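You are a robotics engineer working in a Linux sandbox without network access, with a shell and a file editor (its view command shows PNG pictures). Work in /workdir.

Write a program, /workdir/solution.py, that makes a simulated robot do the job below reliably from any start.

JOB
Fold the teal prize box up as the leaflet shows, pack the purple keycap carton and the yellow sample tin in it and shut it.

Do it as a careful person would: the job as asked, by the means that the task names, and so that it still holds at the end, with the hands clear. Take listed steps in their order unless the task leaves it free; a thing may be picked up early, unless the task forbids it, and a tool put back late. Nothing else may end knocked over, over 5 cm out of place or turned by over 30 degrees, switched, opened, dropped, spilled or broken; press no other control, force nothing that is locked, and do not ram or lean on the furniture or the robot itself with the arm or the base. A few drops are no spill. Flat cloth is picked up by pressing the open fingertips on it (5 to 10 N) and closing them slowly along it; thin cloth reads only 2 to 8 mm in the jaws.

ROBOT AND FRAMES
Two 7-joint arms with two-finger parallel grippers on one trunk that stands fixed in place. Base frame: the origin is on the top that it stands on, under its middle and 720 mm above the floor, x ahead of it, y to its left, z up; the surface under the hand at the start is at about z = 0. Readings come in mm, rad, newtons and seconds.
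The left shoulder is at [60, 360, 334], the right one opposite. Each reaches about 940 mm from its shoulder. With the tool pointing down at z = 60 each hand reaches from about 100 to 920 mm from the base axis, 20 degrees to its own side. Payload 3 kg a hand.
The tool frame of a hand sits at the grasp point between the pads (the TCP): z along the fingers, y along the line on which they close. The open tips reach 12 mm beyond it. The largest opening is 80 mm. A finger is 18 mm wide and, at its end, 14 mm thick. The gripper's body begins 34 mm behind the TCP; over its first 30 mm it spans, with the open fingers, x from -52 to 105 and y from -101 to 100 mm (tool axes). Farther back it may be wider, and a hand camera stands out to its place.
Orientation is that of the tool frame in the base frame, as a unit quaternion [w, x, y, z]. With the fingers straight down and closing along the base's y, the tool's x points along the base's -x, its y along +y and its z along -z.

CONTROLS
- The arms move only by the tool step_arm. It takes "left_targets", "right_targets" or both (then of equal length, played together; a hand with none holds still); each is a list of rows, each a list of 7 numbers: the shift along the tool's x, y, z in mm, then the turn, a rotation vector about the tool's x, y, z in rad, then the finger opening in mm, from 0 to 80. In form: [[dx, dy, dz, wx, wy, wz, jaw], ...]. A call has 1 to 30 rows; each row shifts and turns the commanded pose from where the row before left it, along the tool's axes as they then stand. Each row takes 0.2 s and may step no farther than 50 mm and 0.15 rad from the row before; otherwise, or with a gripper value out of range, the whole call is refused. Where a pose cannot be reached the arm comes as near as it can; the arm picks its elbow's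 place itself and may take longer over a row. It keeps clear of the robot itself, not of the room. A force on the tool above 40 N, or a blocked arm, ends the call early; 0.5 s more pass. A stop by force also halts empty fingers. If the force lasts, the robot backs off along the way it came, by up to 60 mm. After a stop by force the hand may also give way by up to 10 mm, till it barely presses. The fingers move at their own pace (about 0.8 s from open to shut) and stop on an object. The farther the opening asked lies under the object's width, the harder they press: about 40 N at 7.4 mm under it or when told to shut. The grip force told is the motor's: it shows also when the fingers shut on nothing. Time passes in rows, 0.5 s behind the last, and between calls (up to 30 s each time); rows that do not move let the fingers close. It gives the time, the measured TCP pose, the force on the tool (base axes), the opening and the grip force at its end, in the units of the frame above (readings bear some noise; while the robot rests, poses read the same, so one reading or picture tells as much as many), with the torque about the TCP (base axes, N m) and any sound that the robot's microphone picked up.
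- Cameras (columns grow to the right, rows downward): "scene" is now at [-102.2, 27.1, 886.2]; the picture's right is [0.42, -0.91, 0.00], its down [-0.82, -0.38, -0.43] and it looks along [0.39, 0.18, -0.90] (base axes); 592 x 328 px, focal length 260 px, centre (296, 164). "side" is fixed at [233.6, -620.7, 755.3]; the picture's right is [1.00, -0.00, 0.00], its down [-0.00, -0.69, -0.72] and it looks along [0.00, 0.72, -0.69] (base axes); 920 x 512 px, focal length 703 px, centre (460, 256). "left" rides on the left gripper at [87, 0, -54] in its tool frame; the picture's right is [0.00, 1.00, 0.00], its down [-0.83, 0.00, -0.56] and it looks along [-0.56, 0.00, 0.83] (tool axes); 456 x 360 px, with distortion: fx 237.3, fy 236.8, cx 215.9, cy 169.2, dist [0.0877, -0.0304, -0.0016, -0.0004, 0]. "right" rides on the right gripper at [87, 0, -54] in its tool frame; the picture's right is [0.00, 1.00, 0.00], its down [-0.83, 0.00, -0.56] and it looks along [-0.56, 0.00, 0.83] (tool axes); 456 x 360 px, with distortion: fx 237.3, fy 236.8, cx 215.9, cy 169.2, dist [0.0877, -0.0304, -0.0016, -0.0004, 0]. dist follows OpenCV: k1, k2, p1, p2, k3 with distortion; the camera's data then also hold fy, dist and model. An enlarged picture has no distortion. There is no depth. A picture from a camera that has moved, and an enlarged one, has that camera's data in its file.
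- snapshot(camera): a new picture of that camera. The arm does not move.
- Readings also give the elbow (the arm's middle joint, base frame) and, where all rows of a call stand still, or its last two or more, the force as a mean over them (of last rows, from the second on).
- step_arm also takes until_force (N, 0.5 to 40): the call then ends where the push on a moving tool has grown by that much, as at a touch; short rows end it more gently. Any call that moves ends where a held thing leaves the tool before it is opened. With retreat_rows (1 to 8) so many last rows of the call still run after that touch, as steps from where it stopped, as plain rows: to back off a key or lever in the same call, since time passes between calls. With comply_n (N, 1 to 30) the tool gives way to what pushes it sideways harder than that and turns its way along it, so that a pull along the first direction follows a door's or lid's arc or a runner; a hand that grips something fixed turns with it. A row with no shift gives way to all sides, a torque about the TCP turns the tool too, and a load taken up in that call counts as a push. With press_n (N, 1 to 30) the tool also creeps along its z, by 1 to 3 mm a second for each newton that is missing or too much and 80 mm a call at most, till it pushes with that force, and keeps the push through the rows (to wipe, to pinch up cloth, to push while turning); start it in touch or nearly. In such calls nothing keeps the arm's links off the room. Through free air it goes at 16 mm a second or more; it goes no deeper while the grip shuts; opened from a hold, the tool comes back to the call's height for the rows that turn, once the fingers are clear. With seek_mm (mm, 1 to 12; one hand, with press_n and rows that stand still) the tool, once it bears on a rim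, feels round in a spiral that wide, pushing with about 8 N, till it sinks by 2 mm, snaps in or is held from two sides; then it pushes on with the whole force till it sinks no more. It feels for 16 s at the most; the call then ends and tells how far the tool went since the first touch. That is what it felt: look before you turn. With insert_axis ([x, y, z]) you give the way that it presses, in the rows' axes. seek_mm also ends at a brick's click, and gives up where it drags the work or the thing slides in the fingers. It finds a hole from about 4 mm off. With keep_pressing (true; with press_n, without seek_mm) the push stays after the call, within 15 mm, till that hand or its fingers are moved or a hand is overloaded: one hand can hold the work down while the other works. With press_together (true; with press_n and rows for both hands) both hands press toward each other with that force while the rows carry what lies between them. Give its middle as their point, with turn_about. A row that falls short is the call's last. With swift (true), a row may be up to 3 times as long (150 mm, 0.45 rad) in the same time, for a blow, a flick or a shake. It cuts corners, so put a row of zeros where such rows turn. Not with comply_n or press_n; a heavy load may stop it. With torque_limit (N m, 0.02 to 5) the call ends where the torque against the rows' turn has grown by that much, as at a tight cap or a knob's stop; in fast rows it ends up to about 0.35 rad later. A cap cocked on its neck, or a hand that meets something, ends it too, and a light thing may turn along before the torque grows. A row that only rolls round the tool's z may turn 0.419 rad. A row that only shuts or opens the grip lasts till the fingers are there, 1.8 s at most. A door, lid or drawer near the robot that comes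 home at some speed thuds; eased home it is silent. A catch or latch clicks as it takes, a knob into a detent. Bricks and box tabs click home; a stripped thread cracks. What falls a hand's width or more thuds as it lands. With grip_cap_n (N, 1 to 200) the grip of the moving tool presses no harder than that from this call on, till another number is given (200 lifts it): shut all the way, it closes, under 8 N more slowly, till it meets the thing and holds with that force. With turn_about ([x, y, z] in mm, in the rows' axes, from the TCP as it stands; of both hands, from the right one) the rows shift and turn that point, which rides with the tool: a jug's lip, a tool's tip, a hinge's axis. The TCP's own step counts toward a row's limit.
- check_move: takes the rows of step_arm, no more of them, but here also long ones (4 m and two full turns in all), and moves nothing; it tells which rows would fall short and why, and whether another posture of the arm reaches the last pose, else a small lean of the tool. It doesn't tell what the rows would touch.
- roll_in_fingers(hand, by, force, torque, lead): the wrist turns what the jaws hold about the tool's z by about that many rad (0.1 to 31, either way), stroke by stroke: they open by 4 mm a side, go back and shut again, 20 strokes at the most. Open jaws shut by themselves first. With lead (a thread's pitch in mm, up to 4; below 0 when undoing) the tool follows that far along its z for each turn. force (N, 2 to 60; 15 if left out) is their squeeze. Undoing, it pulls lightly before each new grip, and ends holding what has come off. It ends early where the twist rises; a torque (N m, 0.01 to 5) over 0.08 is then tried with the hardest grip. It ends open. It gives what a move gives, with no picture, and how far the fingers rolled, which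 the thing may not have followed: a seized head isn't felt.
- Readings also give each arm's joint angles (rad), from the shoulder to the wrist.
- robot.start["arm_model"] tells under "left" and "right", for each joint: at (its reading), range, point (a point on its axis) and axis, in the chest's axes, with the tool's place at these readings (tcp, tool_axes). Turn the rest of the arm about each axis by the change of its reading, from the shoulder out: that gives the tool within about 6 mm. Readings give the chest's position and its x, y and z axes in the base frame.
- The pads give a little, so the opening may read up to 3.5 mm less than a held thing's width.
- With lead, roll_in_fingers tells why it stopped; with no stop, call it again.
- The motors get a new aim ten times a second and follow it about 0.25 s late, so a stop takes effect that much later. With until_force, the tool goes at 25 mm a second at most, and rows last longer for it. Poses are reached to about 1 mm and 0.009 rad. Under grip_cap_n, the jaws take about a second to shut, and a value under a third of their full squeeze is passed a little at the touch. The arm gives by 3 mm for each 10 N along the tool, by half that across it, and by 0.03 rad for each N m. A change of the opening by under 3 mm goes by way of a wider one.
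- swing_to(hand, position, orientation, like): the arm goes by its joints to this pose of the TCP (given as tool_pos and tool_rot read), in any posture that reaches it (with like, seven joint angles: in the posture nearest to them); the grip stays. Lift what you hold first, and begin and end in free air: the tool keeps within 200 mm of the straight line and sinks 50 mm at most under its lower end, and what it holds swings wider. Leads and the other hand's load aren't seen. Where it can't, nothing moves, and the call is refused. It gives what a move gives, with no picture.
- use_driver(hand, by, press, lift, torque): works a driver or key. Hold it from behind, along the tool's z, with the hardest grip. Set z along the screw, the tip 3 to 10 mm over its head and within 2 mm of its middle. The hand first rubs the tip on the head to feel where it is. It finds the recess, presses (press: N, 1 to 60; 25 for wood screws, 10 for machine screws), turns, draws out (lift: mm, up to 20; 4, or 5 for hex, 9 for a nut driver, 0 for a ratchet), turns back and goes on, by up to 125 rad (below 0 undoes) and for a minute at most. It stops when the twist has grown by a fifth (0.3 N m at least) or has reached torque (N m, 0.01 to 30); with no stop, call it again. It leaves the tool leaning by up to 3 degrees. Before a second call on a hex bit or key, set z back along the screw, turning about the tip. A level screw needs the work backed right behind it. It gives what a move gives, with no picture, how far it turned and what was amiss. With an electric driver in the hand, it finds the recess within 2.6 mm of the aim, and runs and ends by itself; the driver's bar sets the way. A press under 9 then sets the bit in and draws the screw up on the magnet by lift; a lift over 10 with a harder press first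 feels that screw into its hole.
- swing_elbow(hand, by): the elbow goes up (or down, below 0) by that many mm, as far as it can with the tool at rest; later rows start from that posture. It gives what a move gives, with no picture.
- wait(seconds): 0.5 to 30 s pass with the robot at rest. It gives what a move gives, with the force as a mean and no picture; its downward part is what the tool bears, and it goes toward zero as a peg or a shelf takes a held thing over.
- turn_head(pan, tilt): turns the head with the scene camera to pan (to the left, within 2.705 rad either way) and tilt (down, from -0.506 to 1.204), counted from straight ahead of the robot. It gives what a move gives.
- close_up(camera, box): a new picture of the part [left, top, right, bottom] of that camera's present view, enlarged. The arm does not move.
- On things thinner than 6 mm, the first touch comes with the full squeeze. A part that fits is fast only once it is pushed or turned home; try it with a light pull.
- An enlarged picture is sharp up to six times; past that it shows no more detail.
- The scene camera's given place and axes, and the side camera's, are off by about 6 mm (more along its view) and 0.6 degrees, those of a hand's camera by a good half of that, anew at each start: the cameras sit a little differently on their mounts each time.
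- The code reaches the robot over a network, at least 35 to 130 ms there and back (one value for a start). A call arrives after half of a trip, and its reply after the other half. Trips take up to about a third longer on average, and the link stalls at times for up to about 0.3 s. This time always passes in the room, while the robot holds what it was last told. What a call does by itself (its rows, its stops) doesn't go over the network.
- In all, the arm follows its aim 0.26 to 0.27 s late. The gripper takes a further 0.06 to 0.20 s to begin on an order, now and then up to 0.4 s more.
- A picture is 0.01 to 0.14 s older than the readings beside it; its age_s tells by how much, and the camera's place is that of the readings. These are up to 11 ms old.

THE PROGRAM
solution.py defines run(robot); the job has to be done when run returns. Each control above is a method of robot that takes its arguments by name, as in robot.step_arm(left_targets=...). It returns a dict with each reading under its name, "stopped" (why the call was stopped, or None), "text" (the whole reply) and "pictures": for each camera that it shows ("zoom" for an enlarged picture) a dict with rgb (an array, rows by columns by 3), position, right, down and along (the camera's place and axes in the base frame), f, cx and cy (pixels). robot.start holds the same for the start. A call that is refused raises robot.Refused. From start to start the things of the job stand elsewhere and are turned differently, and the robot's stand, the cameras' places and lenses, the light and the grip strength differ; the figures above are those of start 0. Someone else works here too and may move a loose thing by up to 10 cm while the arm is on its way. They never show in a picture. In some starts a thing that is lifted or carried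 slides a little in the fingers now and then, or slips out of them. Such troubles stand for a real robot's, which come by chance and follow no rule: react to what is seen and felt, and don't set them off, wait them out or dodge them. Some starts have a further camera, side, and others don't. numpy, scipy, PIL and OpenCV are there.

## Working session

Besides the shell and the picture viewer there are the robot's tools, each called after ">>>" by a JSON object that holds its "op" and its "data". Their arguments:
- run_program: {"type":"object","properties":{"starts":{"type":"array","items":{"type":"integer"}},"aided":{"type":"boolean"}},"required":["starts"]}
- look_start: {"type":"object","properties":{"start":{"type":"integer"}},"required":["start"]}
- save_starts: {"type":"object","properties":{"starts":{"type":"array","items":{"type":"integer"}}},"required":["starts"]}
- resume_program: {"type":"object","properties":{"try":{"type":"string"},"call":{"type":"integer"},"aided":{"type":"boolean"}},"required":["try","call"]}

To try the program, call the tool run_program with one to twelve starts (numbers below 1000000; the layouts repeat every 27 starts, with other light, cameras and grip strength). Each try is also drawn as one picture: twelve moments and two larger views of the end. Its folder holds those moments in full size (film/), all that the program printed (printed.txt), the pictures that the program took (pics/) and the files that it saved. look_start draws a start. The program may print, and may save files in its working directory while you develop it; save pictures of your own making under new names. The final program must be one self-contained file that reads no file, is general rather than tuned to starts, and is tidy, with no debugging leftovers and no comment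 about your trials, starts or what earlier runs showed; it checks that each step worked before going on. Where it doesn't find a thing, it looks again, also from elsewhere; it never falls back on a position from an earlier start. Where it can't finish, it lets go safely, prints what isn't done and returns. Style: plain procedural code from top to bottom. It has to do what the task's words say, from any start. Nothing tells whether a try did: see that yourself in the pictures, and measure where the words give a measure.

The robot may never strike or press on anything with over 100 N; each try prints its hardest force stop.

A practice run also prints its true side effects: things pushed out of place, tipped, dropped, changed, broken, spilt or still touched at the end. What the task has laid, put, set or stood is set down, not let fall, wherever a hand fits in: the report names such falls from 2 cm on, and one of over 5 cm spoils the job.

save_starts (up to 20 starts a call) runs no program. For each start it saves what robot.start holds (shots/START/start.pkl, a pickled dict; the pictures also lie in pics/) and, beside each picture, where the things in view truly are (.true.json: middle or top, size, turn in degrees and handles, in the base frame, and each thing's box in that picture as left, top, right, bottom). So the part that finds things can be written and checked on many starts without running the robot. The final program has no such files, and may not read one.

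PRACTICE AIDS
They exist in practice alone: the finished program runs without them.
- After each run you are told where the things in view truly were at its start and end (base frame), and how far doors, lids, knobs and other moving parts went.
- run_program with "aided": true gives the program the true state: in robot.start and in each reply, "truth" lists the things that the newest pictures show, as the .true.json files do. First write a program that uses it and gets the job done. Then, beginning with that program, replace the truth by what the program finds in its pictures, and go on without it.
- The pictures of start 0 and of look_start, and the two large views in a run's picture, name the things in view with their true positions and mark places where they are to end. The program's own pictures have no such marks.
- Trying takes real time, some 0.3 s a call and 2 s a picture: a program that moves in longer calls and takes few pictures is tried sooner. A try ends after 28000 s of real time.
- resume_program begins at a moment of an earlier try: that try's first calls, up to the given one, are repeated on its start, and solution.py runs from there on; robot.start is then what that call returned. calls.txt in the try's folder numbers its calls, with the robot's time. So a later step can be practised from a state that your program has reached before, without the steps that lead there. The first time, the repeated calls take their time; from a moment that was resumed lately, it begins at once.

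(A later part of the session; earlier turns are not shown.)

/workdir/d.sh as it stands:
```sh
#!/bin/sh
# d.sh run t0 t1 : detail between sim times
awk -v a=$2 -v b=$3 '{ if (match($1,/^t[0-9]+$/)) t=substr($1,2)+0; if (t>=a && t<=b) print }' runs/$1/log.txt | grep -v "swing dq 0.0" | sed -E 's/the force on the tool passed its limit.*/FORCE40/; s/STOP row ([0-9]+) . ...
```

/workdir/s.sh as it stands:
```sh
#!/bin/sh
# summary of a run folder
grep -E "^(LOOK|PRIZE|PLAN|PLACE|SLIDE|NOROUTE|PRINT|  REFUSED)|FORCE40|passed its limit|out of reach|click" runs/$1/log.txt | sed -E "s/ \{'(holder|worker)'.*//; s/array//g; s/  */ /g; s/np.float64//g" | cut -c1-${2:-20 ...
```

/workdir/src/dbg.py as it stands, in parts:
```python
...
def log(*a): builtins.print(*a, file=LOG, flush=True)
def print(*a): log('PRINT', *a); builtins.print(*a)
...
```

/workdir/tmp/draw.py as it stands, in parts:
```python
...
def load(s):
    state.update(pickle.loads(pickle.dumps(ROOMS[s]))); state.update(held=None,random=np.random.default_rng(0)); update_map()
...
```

```bash
cd /workdir; for s in 9 5 23 0; do echo "== $s"; grep VARIANT runs/062_start$s/log.txt; ./s.sh 062_start$s 130 | grep -E "^(PLAN|PRINT)|click|REFUSED|limit" | cut -c1-60 | tr '\n' ';'; echo; grep -E "> (lifted|peak|done)" runs/062_start$s/log.txt | head -9 | sed 's/ @.*//' | tr -s ' ' | tr '\n' ';'; echo; done
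```

```text
== 9
VARIANT {'peak': 138, 'hold': 25}
PLAN left side 9 t 87.0 [ 270.2 -175. -175. ];PLAN right side 15 t 227.0 [ 277.7 -101.5 -219.8];PLAN right back ear 18 t 323.4 [ 280. -100.7 -219.8];PLAN left front ear 22 t 426.9 [ 218.4 -237.9 -150.5];PLAN left back ear 16 t 484.0 [ 221.4 -238.4 -150.4];PLAN right front ear 18 t 600.0 [ 299.3 -217.7 -172.2];PLAN front wall 19 t 656.5 [ 299.3 -217.5 -172.2];PLAN inner wall 21 t 733.2 [ 279. -178.4 -169.8]; t790 l [ 60.2 -72.4 21.8] e [0.2 0.1 0. ] F [ 1. -7.5 28.2];PLAN back wall 11 t 813.8 [ 278.3 -179. -168.8];PLAN left lid wing 19 t 890.0 [ 179. -181.4 -59.6];PRINT Not finished, since the box is not to be found. Not do;
 > lifted LS=14; > lifted LS=55; > peak LBE=-1 LFE=-1 LS=135; > peak LBE=-2 LFE=-2 LS=135; > done LBE=-1 LFE=-1 LS=80; > lifted LBE=-1 LFE=-1 LS=80 RS=46; > peak LBE=-1 LFE=-1 LS=80 RS=134; > peak LBE=-1 LFE=-1 LS=80 RS=134; > done LBE=-1 LFE=-1 LS=80 RS=80;
== 5
VARIANT {'peak': 144, 'hold': 10}
PLAN left side 9 t 127.3 [ 200.1 -139.1 -171. ];PLAN right side 21 t 230.5 [ 318.4 -41.9 -199.3];PLAN left back ear 21 t 304.7 [ 321.1 -41.6 -199.3];PLAN right back ear 16 t 374.0 [ 321.4 -42.6 -199.5];PLAN left front ear 20 t 479.9 [ 281.3 -134.6 -179.5];PLAN right front ear 19 t 536.8 [ 281. -138.8 -179.7];PLAN front wall 21 t 598.1 [ 281.2 -138.3 -179.6];PLAN inner wall 22 t 673.6 [ 299. -60.2 -219.4]; t728 l [ 58.9 -73.3 21.8] e [-1.1 -0.8 0. ] F [ 8.5 -5.2 28;PLAN back wall 21 t 776.0 [ 299.6 62.2 -179.5];PLAN lid flap 21 t 853.1 [ 185.8 -213.4 -29.7];PRINT Not finished, since the box is not to be found. Not do;
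 > lifted LS=44; > peak LBE=-5 LFE=-5 LS=138; > peak LBE=-8 LFE=-8 LS=138; > done LBE=-1 LFE=-1 LS=82; > lifted LBE=-1 LFE=-1 LS=82 RS=44; > peak LBE=-1 LFE=-1 LS=82 RBE=-6 RFE=-6 RS=138; > peak LBE=-1 LFE=-1 LS=82 RBE=-9 RFE=-9 RS=139; > done LBE=-1 LFE=-1 LS=82 RBE=-1 RFE=-1 RS=82; > peak IW=1 LBE=147 LFE=-1 LS=78 RBE=-1 RFE=-1 RS=82 WT=-1;
== 23
VARIANT {'peak': 138, 'hold': 25}
PLAN right side 19 t 112.2 [270.5 156.6 -4. ];PLAN left side 21 t 225.8 [339.4 42.9 20.3];PLAN right front ear 22 t 314.0 [340.3 41.2 19.9];PLAN right back ear 21 t 376.9 [342.1 42.5 19.8];PLAN left front ear 11 t 441.8 [341.9 42.9 20. ];PRINT sliding the box: the box is not where it was;PLAN left back ear 21 t 547.1 [305. 221.5 70.3];PLAN front wall 20 t 638.7 [299. 182.4 100. ];PLAN front wall 23 t 672.3 [313.2 180.3 102. ];PLAN inner wall 21 t 991.0 [278. 31.1 119.6]; t1046 l [ 58.7 -71.9 21.9] e [-1.3 0.6 0. ] F [ 6. 5.7 29. ;PLAN back wall 15 t 1092.4 [359.5 142.8 110.4];PRINT back wall: the box is not where it was;PLAN right lid wing 21 t 1148.7 [217.5 244. 209.6];PLAN lid flap 20 t 1217.2 [218.3 244.6 210. ];PRINT lid flap: the box is not where it was;PLAN lid flap 15 t 1239.3 [219.1 244.8 209.2];PRINT lid flap: the box is not where it was;PLAN lid flap 13 t 1262.0 [219.2 244.8 209.2];PRINT lid flap: the box is not where it was;PLAN lid flap 24 t 1317.9 [158.8 163.5 239.3];PRINT lid flap: the box is not where it was;PLAN lid flap 16 t 1338.5 [159. 163.2 239.2];PRINT lid flap: the box is not where it was;PLAN left lid wing 21 t 1387.8 [161.3 121.6 249.6];PRINT Not finished, since a step would not work. Not done: l;
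 > lifted LS=2 RS=43; > peak LLW=1 LS=2 RS=131; > peak LLW=1 LS=2 RS=132; > done LLW=1 LS=2 RS=78; > lifted LLW=1 LS=45 RS=78; > peak LLW=1 LS=134 RS=78; > peak LLW=1 LS=134 RS=78; > done LLW=1 LS=80 RS=78; > peak BW=-1 FW=1 LLW=1 LS=80 L=1 RFE=142 RS=77;
== 0
VARIANT {'peak': 144, 'hold': 25}
PLAN left side 7 t 169.6 [269.2 331.8 96.4];PLAN right side 16 t 359.5 [179.3 100.7 9.8];PLAN right front ear 19 t 479.9 [239.2 139.9 -20.2];PLAN right back ear 14 t 540.7 [240.9 141.3 -19.9];PLAN left front ear 21 t 642.0 [260.1 161.6 140. ];PLAN left back ear 19 t 704.6 [262.4 161.9 139.7];PLAN front wall 18 t 783.0 [315.8 201.5 110.3];PLAN inner wall 20 t 853.4 [361. 221.3 -49.9]; t906 r [-61.1 -70.3 21.8] e [-1.1 2.2 0. ] F [ 5.6 -4.3 27.;PLAN back wall 15 t 950.9 [300.3 180.9 -49.7]; t1010 r [-121.7 -3.3 46.5] e [0. 0. 0.] F [2.5 0.9 1.1] j 2;PRINT sliding the box: the right hand was stopped or fell sh;PLAN lid flap 14 t 1053.0 [ 271. 347.8 -127.8];PRINT Not finished, since the box is not to be found. Not do;
 > lifted LS=43 RS=2; > peak LBE=-6 LFE=-6 LS=138 RS=2; > peak LBE=-8 LFE=-8 LS=139 RS=2; > done LBE=-1 LFE=-1 LS=83 RS=2; > lifted LBE=-1 LFE=-1 LS=83 RS=46; > peak LBE=-1 LFE=-1 LS=83 RBE=-5 RFE=-5 RS=137; > peak LBE=-1 LFE=-1 LS=82 RBE=-7 RFE=-7 RS=138; > done LBE=-1 LFE=-1 LS=82 RBE=-1 RFE=-1 RS=82; > peak LBE=-1 LFE=-1 LS=82 RBE=-1 RFE=145 RS=79;
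```

```bash
cd /workdir; awk '/PLAN front wall/{p=1} /PLAN back wall/{p=0} p' runs/062_start9/log.txt | grep -v "swing dq" | sed -E 's/ (LBE|RBE)=[0-9]+//g; s/array//g; s/  */ /g' | cut -c1-150
```

```text
PLAN front wall 19 t 656.5 [ 299.3 -217.5 -172.2] {'worker': ('right', ([ 0., -130., 0.]), ([ 0. , 1. , -0.2]), ([ 0. , -0.2, -1. ]))}
 t667 r [-89.6 -24.8 105.3] e [-0.1 0.2 0.3] F [1.2 0.5 0.4] j 44.4 
LOOK 21 hover pic 46 share 1.00 len 364 moved [ 0.3 -2.4 -0.1] err [ 0.9 -3. -0.3] 
 t668 r [-89.5 -20.2 69.4] e [-0. -0.2 -1.1] F [ 0.2 -0.1 0.3] j 44.4 
 t670 r [-90.4 -24.9 47. ] e [-0.9 0.1 0. ] F [-0.3 1. 0.5] j 44.4 
 t672 r [-90.5 -25.9 47.2] e [-1. -0.9 0.2] F [ 0. -0.7 0.7] j 2.6 
 > pinched IW=0 LFE=84 LS=90 RFE=83 RS=77 WT=-0 @[[300, -217, 2], -172, 0] 
 t674 r [-89.8 -45.8 64. ] e [-0.3 0.1 1. ] F [ 0.5 -0.6 3.3] j 2.6 
 > third BW=-2 FW=26 IW=0 LFE=84 LS=90 RFE=83 RS=77 @[[298, -214, 35], -173, 26] 
 t679 r [-88.9 -90.6 68.9] e [ 0.6 -0.4 0. ] F [-0.1 -0.1 1.1] j 2.6 
 > tipped BW=-2 FW=62 IW=2 LFE=88 LS=89 RFE=82 RS=77 WT=3 @[[293, -179, 76], -172, 66] 
 t683 r [-89.3 -25.6 48.3] e [ 0.2 -0.6 1.3] F [-1.3 -1. 3.2] j 2.6 
 > back FW=28 IW=1 LFE=84 LS=90 RFE=82 RS=77 WT=1 @[[298, -217, 2], -172, 0] 
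 t685 r [-89. -25.5 47.1] e [ 0.5 -0.5 0.1] F [-0.8 -0.1 0.7] j 29.8 
 > done FW=28 IW=1 LFE=84 LS=81 RFE=82 RS=77 WT=1 @[[298, -217, 2], -172, 0] 
 t686 r [-88.8 -26. 106.3] e [ 0.7 -1. 1.3] F [-0.2 0.3 -0.1] j 29.8 
 t686 r [-89.9 -24.3 105. ] e [-0.4 0.7 0. ] F [-0.4 0.1 0.7] j 29.8 
LOOK 22 park pic 48 share 0.98 len 1806 moved [1.2 2.5 0. ] err [ 0.3 0.8 -0.3] {'FW': (28, 29, 28.1)}
PLACE [ 280. -180. -170.] score 15 effort 48 room 17 free 1943
SLIDE left left side 3 [ 280. -180. -170.]
 t715 l [-89.9 0.4 105.5] e [-0.4 0.4 0.5] F [ 0.1 -0.3 -0.1] j 40.2 
LOOK 23 hover pic 49 share 0.88 len 476 moved [0.6 1.9 0. ] err [ 1. 2.6 -0.3] 
 t717 l [-89.1 0.2 69.9] e [0.4 0.2 0.4] F [ 0.5 0.3 -0.3] j 40.2 
 t718 l [-89. 0.3 45.9] e [0.5 0.3 0.4] F [-0.2 -0.3 -0.2] j 40.2 
 t720 l [-88.9 0.3 46.1] e [0.6 0.3 0.6] F [-0.1 0.2 1.9] j 2.5 
 > pinched FW=27 IW=1 LFE=84 LS=90 RFE=82 RS=77 WT=1 @[[296, -217, 2], -172, 0] 
 t722 l [-77.7 -45.1 46.3] e [-0.2 0.2 0.8] F [-0. 0.7 2.4] j 2.5 
 t724 l [-89.7 0.1 45.1] e [-0.2 0.1 -0.4] F [0.7 0.1 0.6] j 29.4 
 t725 l [-89.6 0.7 104.1] e [-0.1 0.7 -0.9] F [ 0.6 0.8 -0.6] j 29.4 
 > let go FW=27 IW=1 LFE=84 LS=81 RFE=82 RS=77 WT=1 @[[280, -178, 2], -170, 0] 
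LOOK 24 park pic 50 share 0.98 len 1540 moved [ 0.8 -1.7 0.3] err [1.1 0.3 0.3] 
PLAN inner wall 21 t 733.2 [ 279. -178.4 -169.8] {'holder': ('right', ([0., 0., 0.]), ([0., 1., 0.]), ([ 0., 0., -1.])), 'worker': ('left', ([ -0., -1
 t749 r [-89.2 53.8 105.3] e [ 0.3 -0.2 0.3] F [ 0.7 0.9 -0.2] j 43.8 
 t750 l [ 59.7 -233.6 85.4] e [-0.3 -0.4 0.4] F [ 0.3 -0.3 0.1] j 57.8 
LOOK 25 hover pic 52 share 0.97 len 546 moved [ 0.2 -0.4 0.3] err [ 1.3 -0.1 0.6] 
 t752 r [-89.1 55.6 68.9] e [ 0.4 1.6 -0.1] F [1. 1.2 0.6] j 43.8 
 t753 r [-90.1 52.4 45.2] e [-0.6 -1.6 0.2] F [ 0.1 -0.2 -0.3] j 43.8 
 t755 r [-90. 52.5 45.3] e [-0.5 -1.5 0.3] F [-1. -0.2 0.9] j 2.7 
 > pinched FW=26 IW=1 LFE=84 LS=90 RFE=82 RS=77 WT=1 @[[279, -179, 2], -169, 0] 
 t757 r [-90.5 52.4 45.2] e [-1. -1.6 0. ] F [ 2.5 3.8 21.2] j 2.7 
 t758 l [ 59.9 -234.1 59. ] e [-0.1 -0.9 1. ] F [-0. 0.4 -0.4] j 57.8 
 t759 l [ 59.7 -233.9 38.5] e [-0.3 -0.8 0.5] F [-0.1 0.2 0.5] j 57.8 
 t760 l [ 59.8 -226.9 38.4] e [-0.2 -1. 0.4] F [ 0.6 -0.1 1.1] j 57.5 
 t762 l [ 59.9 -193. 78.9] e [-0.1 0.3 0.6] F [ 2.1 -2.1 2. ] j 57.4 
 > 1 FW=49 IW=3 LFE=86 LS=89 RFE=82 RS=77 WT=4 @[[279, -179, 2], -169, 0] 
 t764 l [ 59.8 -151.7 102.6] e [-0.2 -1.4 0.3] F [-0.6 -1.5 0.6] j 57.4 
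 > 8 FW=68 IW=6 LFE=88 LS=89 RFE=83 RS=77 WT=7 @[[279, -179, 2], -169, 0] 
 t766 l [ 60.1 -111.2 106.6] e [ 0.1 -0.1 0.3] F [ 0.6 -1.8 1.7] j 57.4 
 > 15 FW=90 IW=6 LFE=90 LS=89 RFE=90 RS=77 WT=7 @[[279, -179, 2], -169, 0] 
 t768 l [ 60.1 -98.6 102.8] e [ 0.1 -2. -0.1] F [ 2. -3.5 0.3] j 56.8 
 > 22 FW=91 IW=13 LFE=93 LS=89 RFE=93 RS=77 WT=17 @[[279, -180, 2], -169, 0] 
 t770 l [ 60.6 -80.9 96.4] e [ 0.6 -2.4 -0.9] F [ 0.1 -3.6 1.1] j 57.0 
 > 29 FW=91 IW=14 LFE=107 LS=89 RFE=98 RS=78 WT=36 @[[278, -182, 2], -167, 0] 
 t772 l [ 59.7 -65.6 82.5] e [-0.3 -1.8 0.1] F [-0.9 -4. 2.5] j 56.8 
 > 36 FW=91 IW=13 LFE=107 LS=90 RFE=104 RS=82 WT=61 @[[278, -182, 2], -167, 0] 
 t774 l [ 59.8 -61.9 65.9] e [-0.2 -0.1 1.8] F [ 0.3 -2.8 6.4] j 57.1 
 > 43 FW=91 IW=13 LFE=105 LS=90 RFE=107 RS=89 WT=81 @[[278, -182, 2], -167, 0] 
 t776 l [ 59.7 -67.7 48.6] e [-0.3 0.8 1.1] F [-0.3 0.8 3.5] j 57.7 
 > 50 FW=90 IW=40 LFE=90 LS=90 RFE=92 RS=89 WT=88 @[[278, -182, 2], -167, 0] 
 t778 l [ 60. -75.5 35.8] e [0. 1.3 2.1] F [-0.1 2.6 2.3] j 57.8 
 > 57 FW=90 IW=51 LFE=90 LS=90 RFE=91 RS=90 WT=97 @[[279, -180, 2], -168, 0] 
 t780 l [ 59.9 -77.7 25.9] e [-0.1 0.8 1.7] F [-1. 2. 2.7] j 57.8 
 > 64 FW=90 IW=60 LFE=90 LS=90 RFE=90 RS=90 WT=97 @[[279, -180, 2], -168, 0] 
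 t781 l [ 60. -77.6 25.4] e [0. 0.9 1.2] F [0.5 1.5 3. ] j 57.8 
 t782 l [ 61.5 -55.7 23.6] e [ 1.5 -0.2 -0.6] F [-0.1 -0.1 0.3] j 44.2 
 t783 l [ 61.3 -65. 23.8] e [ 1.3 -0.5 -0.4] F [-0.8 0.1 -0.1] j 26.6 
 t785 l [ 60.7 -72.7 25.3] e [ 0.7 -2.2 1.1] F [ 0.6 -4.5 6.6] j 9.0 
 > pinched FW=90 IW=108 LFE=90 LS=90 RFE=90 RS=88 WT=72 @[[281, -178, 2], -169, 0] 
 t787 l [ 60.7 -72.8 25.2] e [ 0.7 -0.3 1. ] F [ 2.5 -0.9 2.4] j 9.3 
 > light FW=90 IW=106 LFE=90 LS=90 RFE=90 RS=88 WT=74 @[[281, -178, 2], -169, 0] 
 t790 l [ 60.2 -72.4 21.8] e [0.2 0.1 0. ] F [ 1. -7.5 28.2] j 9.9 ['heard: click, click']
 > pressed FW=90 IW=91 LFE=90 LS=90 RFE=90 RS=89 WT=89 @[[281, -178, 1], -169, 0] 
 t792 l [ 60.3 -72.9 22. ] e [ 0.3 -0.4 0.2] F [-0.3 -0.5 0.5] j 22.3 
 > done FW=90 IW=90 LFE=90 LS=90 RFE=90 RS=89 WT=89 @[[280, -178, 2], -169, 0] 
 t793 l [ 58.5 -72.8 74.3] e [ -1.5 -0.3 -10.7] F [-0.4 0.1 -0.3] j 22.3 
 t794 l [ 60.1 -73.3 85.1] e [ 0.1 -0.8 0.1] F [ 0.5 0.4 -0.2] j 22.3 
 t796 l [ 61.9 -232.1 85.8] e [1.9 1.1 0.8] F [-0.7 -0.1 0.6] j 22.3 
 t798 r [-90.3 51.9 38.9] e [-0.8 -2.1 -6.3] F [0.2 0.6 1. ] j 29.5 
 t798 r [-91.2 53.1 98.5] e [-1.7 -0.9 -6.5] F [ 0.4 -0.1 -0.6] j 29.5 
 t799 r [-89.3 54. 104.8] e [ 0.2 -0. -0.2] F [ 0.6 -0.3 0.2] j 29.5 
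 t800 r [-89.1 53.8 105. ] e [ 0.4 -0.2 0. ] F [-0.1 0.9 0.1] j 29.5 
LOOK 26 park pic 55 share 0.99 len 2576 moved [0.5 0.8 0.6] err [1.8 0.6 0.2] {'FW': (90, 89, 89.5), 'WT': (90, 90, 89.1), 'IW': (90, 90, 90.1), 'LS':
```

```bash
cd /workdir; ./s.sh 062_start23 125 | awk '/PLAN left front ear/{p=1} p' | grep -v NOROUTE | sed -E "s/ pic [0-9]+//" | cut -c1-115 | awk '/PLAN inner/{q=1} {if (!q || /PLAN|PRINT|hover|park/) print}' | head -64
```

```text
PLAN left front ear 11 t 441.8 [341.9 42.9 20. ]
LOOK 15 hover share 0.97 len 1050 moved [-4.8 0.5 -0.4] err [-3.3 2. -0.5] 
LOOK 16 park share 0.88 len 2856 moved [ 4.8 -0.1 0.4] err [ 0.6 2.1 -0.1] {'LFE': (85, 85, 87.0)}
PLACE [360. 80. 40.] score 20 effort 84 room 23 free 4637
SLIDE left left side 3 [360. 80. 40.]
LOOK 17 hover share 0.50 len 420 moved [-0.3 -5.5 -1. ] err [ 0.3 -3.4 -1.1] 
PRINT sliding the box: the box is not where it was
LOOK 18 park share 0.96 len 1918 moved [0.6 0. 0.1] err [1.2 2.1 0. ] 
PLACE [300. 220. 70.] score 21 effort 288 room 35 free 4637
SLIDE right left side 9 [300. 220. 70.]
LOOK 19 hover share 0.87 len 420 moved [-6.9 0.5 -1. ] err [-5.7 2.6 -1. ] 
LOOK 20 park share 0.94 len 1526 moved [ 3.1 -4.2 0.3] err [ 2.7 -0.1 0.3] 
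PLAN left back ear 21 t 547.1 [305. 221.5 70.3]
LOOK 21 hover share 0.94 len 756 moved [-3.6 -0.6 -0.1] err [-0.9 -0.7 0.2] 
LOOK 22 park share 0.75 len 2310 moved [ 1.2 0.1 -0.3] err [ 0.3 -0.6 -0.1] {'LBE': (85, 85, 85.1)}
PLACE [300. 180. 100.] score 21 effort 116 room 30 free 4862
SLIDE right left side 4 [300. 180. 100.]
LOOK 23 hover share 0.91 len 476 moved [-4.7 1.4 0.7] err [-4.4 0.8 0.7] 
LOOK 24 park share 0.92 len 1582 moved [ 2.6 0.6 -0. ] err [ 1.6 0.8 -0. ] 
PLAN front wall 20 t 638.7 [299. 182.4 100. ]
LOOK 25 hover share 0.97 len 504 moved [-2.6 2.4 -0.5] err [-1. 3.2 -0.5] 
LOOK 26 park share 0.69 len 2128 moved [ -1.8 -16.1 2.5] err [ 1.7 6.6 -0.1] {'FW': (12, 10, -0.2)}
PLAN front wall 23 t 672.3 [313.2 180.3 102. ]
LOOK 27 hover share 0.96 len 378 moved [-2.2 -3.5 -0.2] err [-0.5 3.1 -0.2] 
LOOK 28 park share 0.66 len 1918 moved [ 1.6 -19.7 0.9] err [0.6 0.9 0.7] {'FW': (26, 26, 21.2)}
PLACE [260. 20. 130.] score 22 effort 237 room 34 free 3946
SLIDE left left side 9 [260. 20. 130.]
LOOK 29 hover share 0.87 len 420 moved [-4.9 -3. -0.4] err [-4.2 -2.2 0.3] 
LOOK 30 park share 0.12 len 1834 moved [-3.7 -3.3 -0.4] err [-14.1 69.8 31.6] 
LOOK 31 park share 0.66 len 3178 moved [-27.9 -70.8 -32.1] err [ 1.1 -0.3 -0.1] 
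LOOK 32 park share 0.59 len 13930 moved [-28.4 -71.1 -32.3] err [ 0.9 -0.9 -0.3] 
LOOK 33 park share 0.64 len 26166 moved [-28.4 -70.9 -32.3] err [ 0.7 -0.7 -0.3] 
SLIDE left left side 5 [260. 20. 130.]
LOOK 34 hover share 0.82 len 476 moved [-2.8 -3.4 0.1] err [-2.1 -4.1 -0.2] 
LOOK 35 park share 0.12 len 1932 moved [ 4.6 -4.7 -2.8] err [-8.9 69.3 29.2] 
LOOK 36 park share 0.55 len 3024 moved [-34.1 -86.6 -32.1] err [ 1.6 -20.7 -0.1] 
LOOK 37 park share 0.58 len 14000 moved [-23.8 -69.6 -32.1] err [ 1.4 -0.8 -0.1] 
LOOK 38 park share 0.62 len 26390 moved [-23.9 -69.2 -32. ] err [ 1.1 -0.5 -0. ] 
SLIDE left left side 5 [260. 20. 130.]
LOOK 39 hover share 0.85 len 476 moved [-2.8 -3.8 0.1] err [-1.7 -4.4 0.1] 
LOOK 40 park share 0.63 len 1596 moved [ -2.9 -19.9 -9.7] err [ 1.6 -2.3 0.3] 
LOOK 41 park share 0.48 len 3682 moved [ -5.7 -36.9 -9.9] err [ 1.9 -19.5 0.1] 
LOOK 42 park share 0.64 len 14070 moved [ -2.6 -21. -10.5] err [ 2.3 -1. -0.5] 
LOOK 43 park share 0.65 len 25914 moved [ -3.1 -20.9 -10.5] err [ 2.3 -0.1 0.5] 
PLAN inner wall 21 t 991.0 [278. 31.1 119.6]
LOOK 44 hover share 0.86 len 588 moved [-3.7 -6. 0.8] err [-1.3 -6.1 1.3] 
LOOK 45 park share 0.64 len 2968 moved [2.4 6. 0.4] err [3.8 3. 1.7] {'FW': (90, 87, 89.5), 'WT': (90, 90, 89.0), '
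LOOK 46 hover share 0.94 len 952 moved [-1.8 -3.3 -1.1] err [ 2.1 -0.4 0.6] 
LOOK 47 park share 0.70 len 2128 moved [ 2.8 -0.5 0.4] err [ 1.9 -0.2 0.4] 
PLAN back wall 15 t 1092.4 [359.5 142.8 110.4]
LOOK 48 hover share 0.38 len 700 moved [-0.9 -0.1 -1.7] err [ 1. -0.3 -1.3] 
PRINT back wall: the box is not where it was
LOOK 49 park share 0.88 len 2184 moved [ 0.1 1.5 -0.1] err [2. 1.3 0.3] {'BW': (28, 28, 20.1)}
LOOK 50 hover share 0.96 len 938 moved [1.8 2.5 1. ] err [3.8 3.8 1.3] 
LOOK 51 park share 0.93 len 1680 moved [ 0.2 -4.7 -0.4] err [-0.6 -2. -0.4] 
PLAN right lid wing 21 t 1148.7 [217.5 244. 209.6]
LOOK 52 hover share 0.94 len 1834 moved [2. 1.3 0.9] err [ 1.5 -0.6 0.5] 
LOOK 53 park share 0.88 len 3696 moved [-3. -1.5 -0.5] err [-0.2 -1.8 -0. ] {'RLW': (120, 118, 94.6)}
PLAN lid flap 20 t 1217.2 [218.3 244.6 210. ]
LOOK 54 hover share 0.44 len 924 moved [ 1.2 0.7 -0.8] err [ 1.1 -1.1 -0.8] 
PRINT lid flap: the box is not where it was
LOOK 55 park share 0.98 len 1736 moved [-0.9 0.3 -0.8] err [-1. -1.5 -0.8] {'LF': (0, 0, 18.7)}
PLAN lid flap 15 t 1239.3 [219.1 244.8 209.2]
LOOK 56 hover share 0.46 len 952 moved [ 2.4 0.2 -0.2] err [ 1.4 -1.3 -1. ] 
```

```bash
cd /workdir; f() { ./d.sh 062_start23 $1 $2 | sed -E 's/ (LBE|RBE|LFE|RFE|IW|WT|LLW|LS|RS)=-?[0-9]+//g' | grep -v -E "^(LOOK|PLAN|PLACE)" | cut -c1-120; echo; }; f 650 666;  f 682 700; f 712 728; f 1105 1125; grep -h -E "left the tool|slip" runs/062_start23/full.txt | sort | uniq -c | cut -c1-300
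```

```text
 t651 r [-89.7 42.1 47.4] e [-0.2 0.1 0.4] F [-1.1 0.2 1.4] j 2.4 
 > pinched @[[301, 180, 2], 99, 0] 
 t654 r [-89.5 16.8 88. ] e [ 0. 0.6 -0.2] F [ 0.3 -0.2 0.2] j 2.5 
 > third BW=-10 FW=8 L=-5 @[[312, 182, 27], 101, 13] 
 t658 r [-89.5 -56.9 126.7] e [ 0. -0.2 -0.2] F [-2.2 1. 0.2] j 2.4 
 > tipped BW=-10 FW=13 L=-8 @[[368, 191, 56], 103, 26] 
 t663 r [-89.2 41. 56.9] e [ 0.3 -1. 9.9] F [-7.8 -0.4 22.2] j 2.9 
 > back BW=58 L=10 @[[313, 185, 54], 103, 40] 
 t665 r [-90.5 41.1 57.1] e [-1. -0.9 10.1] F [-0.1 -0.3 0.4] j 29.7 
 > done BW=15 L=-2 RLW=1 @[[320, 180, 2], 102, 0] 
 t666 r [-88.6 41.8 104.5] e [ 0.9 -0.2 -0.5] F [0. 0.3 0.2] j 29.7 

 t682 r [-89.9 42.5 48. ] e [-0.4 0.5 1. ] F [ 0.1 -0.2 -0.2] j 43.5 
 t684 r [-89.9 42.5 48. ] e [-0.4 0.5 1. ] F [-0.5 0.4 0.5] j 2.7 
 > pinched BW=16 L=-2 RLW=1 @[[321, 180, 2], 102, 0] 
 t687 r [-90.3 15.8 89.6] e [-0.8 -0.4 1.4] F [0.5 1.2 1.4] j 2.6 
 > third BW=16 FW=13 L=-2 RLW=1 @[[330, 181, 31], 102, 18] 
 t691 r [-89.8 -56.3 126.8] e [-0.3 0.4 -0.1] F [-0.1 -0.3 2.1] j 2.7 
 > tipped BW=18 FW=48 L=-2 RLW=1 @[[366, 189, 61], 102, 50] 
 t696 r [-89.7 40.7 54.1] e [-0.2 -1.3 7.1] F [-2.4 0.4 16.5] j 2.7 
 > back BW=19 FW=22 L=-1 RLW=1 @[[334, 182, 22], 102, 16] 
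 t698 r [-89.4 40.9 54.1] e [ 0.1 -1.1 7.1] F [-0.8 0.2 -0.6] j 29.8 
 > done BW=19 FW=21 L=-1 RLW=1 @[[337, 184, 2], 102, 0] 
 t699 r [-91.3 42. 104.6] e [-1.8 0. -0.4] F [ 0.7 0.1 -0.3] j 29.8 
 t700 r [-89. 41.7 105. ] e [ 0.5 -0.3 0. ] F [-1. 0.2 -0.2] j 29.8 

 t718 l [-89.9 0.3 105.2] e [-0.4 0.3 0.2] F [-0.5 0.3 -0.3] j 39.9 
 t719 l [-88.8 0.5 69.4] e [ 0.7 0.5 -0.1] F [-0.5 -0.9 -0.3] j 39.9 
 t721 l [-89.4 1. 45.3] e [ 0.1 1. -0.2] F [ 0.4 -0.6 1.1] j 39.9 
 t723 l [-89.5 0.9 45.5] e [0. 0.9 0. ] F [-1.1 -1.2 2.3] j 2.8 
 > pinched BW=19 FW=21 L=-1 RLW=1 @[[338, 180, 2], 102, 0] 
 t726 l [-223.1 59.5 57.1] e [ -4.2 -11.1 11.6] F [ -2.5 -26.8 19.7] j 13.5 

SLIDE right left side 11 [220. 240. 210.]
 t1122 r swing dq 0.16 e [-0.3 -0.6 -0.2] 
```

```bash
cd /workdir; for s in 9 5 0 23; do echo "== $s $(grep -h grip_force runs/062_start$s/full.txt | awk '{print int($2)}' | sort -n | tail -1)"; awk '/PLAN front wall/{p=1} /PLAN inner wall/{p=0} p' runs/062_start$s/log.txt | grep -B1 -E "> (third|tipped|back)" | head -6| sed -E 's/ (LBE|RBE|LFE|RFE|IW|WT|LLW|LS|RS)=-?[0-9]+//g; s/  */ /g' | paste - - | cut -c1-150; done;  grep -h -E "^[a-zA-Z]" runs/062_start23/full.txt | grep -v -E "^(left_|right_|t:|chest|head)" | sed -E 's/[0-9.-]+/N/g' | cut -c1-110 | sort | uniq -c | sort -rn | head -8
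```

```text
== 9 41
 t674 r [-89.8 -45.8 64. ] e [-0.3 0.1 1. ] F [ 0.5 -0.6 3.3] j 2.6 	 > third BW=-2 FW=26 @[[298, -214, 35], -173, 26] 
 t679 r [-88.9 -90.6 68.9] e [ 0.6 -0.4 0. ] F [-0.1 -0.1 1.1] j 2.6 	 > tipped BW=-2 FW=62 @[[293, -179, 76], -172, 66] 
 t683 r [-89.3 -25.6 48.3] e [ 0.2 -0.6 1.3] F [-1.3 -1. 3.2] j 2.6 	 > back FW=28 @[[298, -217, 2], -172, 0] 
== 5 38
 t618 l [-90.4 -13.8 76.6] e [-0.9 -0.3 0.4] F [-0.2 1.2 1.4] j 2.6 	 > third BW=-9 FW=16 L=1 @[[284, -132, 30], -179, 19] 
 t623 l [-89.5 -73.8 100.3] e [-0. -1.1 1.1] F [ 0.2 -0.5 3.7] j 2.6 	 > tipped BW=-1 FW=57 L=1 @[[283, -99, 66], -180, 57] 
 t627 l [-90.4 9.5 50.7] e [-0.9 -0.5 3.7] F [ 0.2 -4.5 10.2] j 2.6 	 > back BW=3 FW=24 L=1 @[[284, -135, 5], 180, 2] 
== 0 41
 t801 r [-89.6 -47. 65.2] e [-0.1 -1.1 2.2] F [-1.2 -0.2 4. ] j 2.5 	 > third BW=-2 FW=24 @[[325, 205, 32], 109, 24] 
 t806 r [-89.6 -90.6 70.4] e [-0.1 -0.5 1.5] F [-0.6 -0.1 4.1] j 2.5 	 > tipped BW=-2 FW=64 @[[353, 215, 70], 110, 64] 
 t810 r [-90.2 -25. 49.3] e [-0.7 -0. 2.3] F [-0.7 -0.9 4.3] j 2.5 	 > back BW=1 FW=29 @[[320, 204, 3], 109, 1] 
== 23 23
 t654 r [-89.5 16.8 88. ] e [ 0. 0.6 -0.2] F [ 0.3 -0.2 0.2] j 2.5 	 > third BW=-10 FW=8 L=-5 @[[312, 182, 27], 101, 13] 
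 t658 r [-89.5 -56.9 126.7] e [ 0. -0.2 -0.2] F [-2.2 1. 0.2] j 2.4 	 > tipped BW=-10 FW=13 L=-8 @[[368, 191, 56], 103, 26] 
 t663 r [-89.2 41. 56.9] e [ 0.3 -1. 9.9] F [-7.8 -0.4 22.2] j 2.9 	 > back BW=58 L=10 @[[313, 185, 54], 103, 40] 
    170 left joints allow a turn about the tool's z of: [N, N]
    152 right joints allow a turn about the tool's z of: [N, N]
      8 stopped in row N (left hand): the force on the tool changed by as much as was asked; the commanded pose now li
      6 stopped in row N (right hand): the force on the tool changed by as much as was asked; the commanded pose now l
      1 heard: click, click 
```

```bash
cd /workdir; cat > tmp/blend.py <<'E'
import re,glob,sys,numpy as np
rows=[];park=[]
for f in sum([glob.glob('runs/%s_*/log.txt'%r) for r in sys.argv[1:]],[]):
    for l in open(f):
        m=re.match(r'LOOK \d+ (hover|park) pic \d+ share (\S+) len (\d+) moved \[(.*?)\] err \[(.*?)\]',l)
        if m:
            mv,er=(np.array(m[i].split(),float) for i in (4,5))
            if float(m[2])>0.75 and np.abs(er-mv).max()<12: (rows if m[1]=='hover' else park).append([int(m[3]),*mv,*er])
for name,R in (('hover',np.array(rows)),('park',np.array(park))):
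  for lo,hi in ((0,600),(600,2000),(2000,1e9)):
    r=R[(R[:,0]>=lo)&(R[:,0]<hi)]
    if len(r): print(name,lo,len(r),[(k,np.sqrt(((r[:,4:]-(1-k)*r[:,1:4])**2).mean(0)).round(1).tolist()) for k in (0,.35,.5,.7,1)])
E
python3 tmp/blend.py 061 062; ./d.sh 062_start0 985 1016 | sed -E 's/ (LBE|RBE|LFE|RFE|IW|WT|LLW|LS|RS)=-?[0-9]+//g'| cut -c1-130
```

```text
hover 0 61 [(0, [1.6, 1.9, 0.4]), (0.35, [1.6, 1.9, 0.4]), (0.5, [1.7, 2.0, 0.4]), (0.7, [2.1, 2.2, 0.4]), (1, [2.8, 2.6, 0.5])]
hover 600 92 [(0, [2.2, 1.9, 0.5]), (0.35, [1.6, 1.5, 0.4]), (0.5, [1.5, 1.4, 0.4]), (0.7, [1.4, 1.5, 0.4]), (1, [1.8, 1.7, 0.5])]
hover 2000 1 [(0, [1.7, 1.1, 0.2]), (0.35, [1.6, 0.2, 0.1]), (0.5, [1.5, 0.7, 0.1]), (0.7, [1.5, 1.4, 0.1]), (1, [1.4, 2.5, 0.0])]
park 600 78 [(0, [2.4, 3.3, 1.0]), (0.35, [1.9, 2.7, 0.7]), (0.5, [1.7, 2.6, 0.6]), (0.7, [1.7, 2.6, 0.4]), (1, [2.0, 3.0, 0.4])]
park 2000 65 [(0, [1.7, 2.3, 0.4]), (0.35, [1.2, 1.8, 0.4]), (0.5, [1.2, 1.7, 0.4]), (0.7, [1.3, 1.5, 0.4]), (1, [1.7, 1.6, 0.5])]
LOOK 46 park pic 76 share 0.92 len 2870 moved [0.5 0.7 0.5] err [-0.7 0.1 0.6] {'BW': (32, 33, 31.2)}
PLACE [ 260. 360. -160.] score 20 effort 787 room 13 free 1330
SLIDE right right side 10 [ 260. 355. -130.]
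 t1000 r [ 88.9 -0.2 105. ] e [-0.6 -0.2 0. ] F [ 0. -0.6 0.1] j 40.6 
LOOK 47 hover pic 77 share 1.00 len 532 moved [-1.4 4.2 -0.1] err [-2.1 4.3 0.5] 
 t1002 r [89.6 9.9 67.4] e [ 0.1 0.1 -0. ] F [0. 0. 0.6] j 40.6 
 t1003 r [89.4 0.8 45.7] e [-0.1 0.8 0.2] F [ 0.6 -0.8 -0.7] j 40.6 
 t1005 r [89.4 0.8 45.7] e [-0.1 0.8 0.2] F [-0.2 -0.5 -0.1] j 2.5 
 > pinched BW=31 FW=90 L=-1 @[[298, 182, 2], -49, 0] 
 t1010 r [-121.7 -3.3 46.5] e [0. 0. 0.] F [2.5 0.9 1.1] j 2.5 STOP row 21 FORCE40
PRINT sliding the box: the right hand was stopped or fell short
 t1011 r [-121.4 -3.5 45.3] e [ 0.3 -0.3 -1.2] F [-0.6 -1. -0.2] j 25.6 
 t1012 r [-122.4 -3.5 162.8] e [-0.8 -0.3 -0.6] F [ 0. -0.6 0.8] j 25.6 
```

```bash
cd /workdir; grep -B12 -A8 "passed its limit" runs/062_start0/full.txt | grep -E "passed|right_joint a|left_joint a|right_tool_pos|^t:" | cut -c1-220; python3 - <<'E'
import pickle,glob,numpy as np
last=None
for f in sorted(glob.glob('runs/062_start0/look*.pkl')):
    d=pickle.load(open(f,'rb')); t=d['true']
    now=(t['purple keycap carton']['centre'],t['purple keycap carton']['yaw'])
    if now!=last: print(f[-7:],now,(d['pose']*[1,1,57.3]).round())
    last=now
E
./s.sh 062_start0 100 | grep -E "PLACE|SLIDE|PLAN" | head -22 | cut -c1-70
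```

```text
right_joint angles: [0.6, 0.899, 0.691, 1.868, -0.262, 0.463, -1.189]
stopped in row 21 (right hand): the force on the tool passed its limit at 45 N (the readings are from after the stop); the commanded pose is now the measured one 
t: 1011.1
001.pkl ([407.0, 18.0, 16.0], 23.0) [244. 216. 149.]
016.pkl ([414.0, -11.0, 16.0], 34.0) [180. 140.  30.]
018.pkl ([414.0, -12.0, 16.0], 34.0) [180.  60. -10.]
PLACE [280. 340. 90.] score 15 effort 251 room 20 free 5188
SLIDE right [-116. 102. 3.] 6 [265. 320. 100.]
SLIDE left [-116. -102. 3.] 3 [280. 340. 90.]
SLIDE left [-116. -102. 3.] 2 [280. 340. 90.]
SLIDE left [-116. -102. 3.] 2 [280. 340. 90.]
SLIDE left [-116. -102. 3.] 2 [280. 340. 90.]
PLAN left side 7 t 169.6 [269.2 331.8 96.4]
PLACE [180. 140. 30.] score 4 effort 716 room 10 free 3120
SLIDE right left side 8 [185. 200. 42.5]
SLIDE right left side 5 [180. 140. 30.]
PLACE [180. 60. -10.] score 5 effort 848 room 15 free 3120
SLIDE right left side 7 [180. 60. -10.]
PLACE [180. 100. 10.] score 4 effort 277 room 15 free 3120
SLIDE right left side 4 [180. 100. 10.]
PLAN right side 16 t 359.5 [179.3 100.7 9.8]
PLACE [240. 140. -20.] score 22 effort 134 room 29 free 1570
SLIDE right right side 5 [240. 140. -20.]
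PLAN right front ear 19 t 479.9 [239.2 139.9 -20.2]
PLAN right back ear 14 t 540.7 [240.9 141.3 -19.9]
PLACE [260. 160. 140.] score 22 effort 648 room 31 free 1819
SLIDE right left side 17 [260. 160. 140.]
PLAN left front ear 21 t 642.0 [260.1 161.6 140. ]
```

```bash
cd /workdir && wc src/*.py && cat mk.sh && ls runs | tail -12
```

```text
   131    977   5938 src/a_kin.py
    69    469   3329 src/b_box.py
   120    570   4697 src/c_move.py
   224   1610  12526 src/d2_see.py
   202   1202   9613 src/d3_room.py
   233   1577  12632 src/d_plan.py
    63    495   4277 src/dbg.py
   339   2570  17780 src/e_steps.py
   383   2046  15857 src/f_do.py
   164    986   8124 src/g_run.py
    23    287   1662 src/truth_room.py
    85    367   3904 src/x_common.py
    29    109   1102 src/x_exp.py
  2065  13265 101441 total
#!/bin/sh
cd /workdir/src; cat a_kin.py b_box.py c_move.py d_plan.py d2_see.py d3_room.py e_steps.py f_do.py g_run.py dbg.py $1 > ../solution.py; python3 -m py_compile ../solution.py
060_start23
060_start24
060_start25
060_start26
061_start2
061_start23
061_start5
061_start9
062_start0
062_start23
062_start5
062_start9
```

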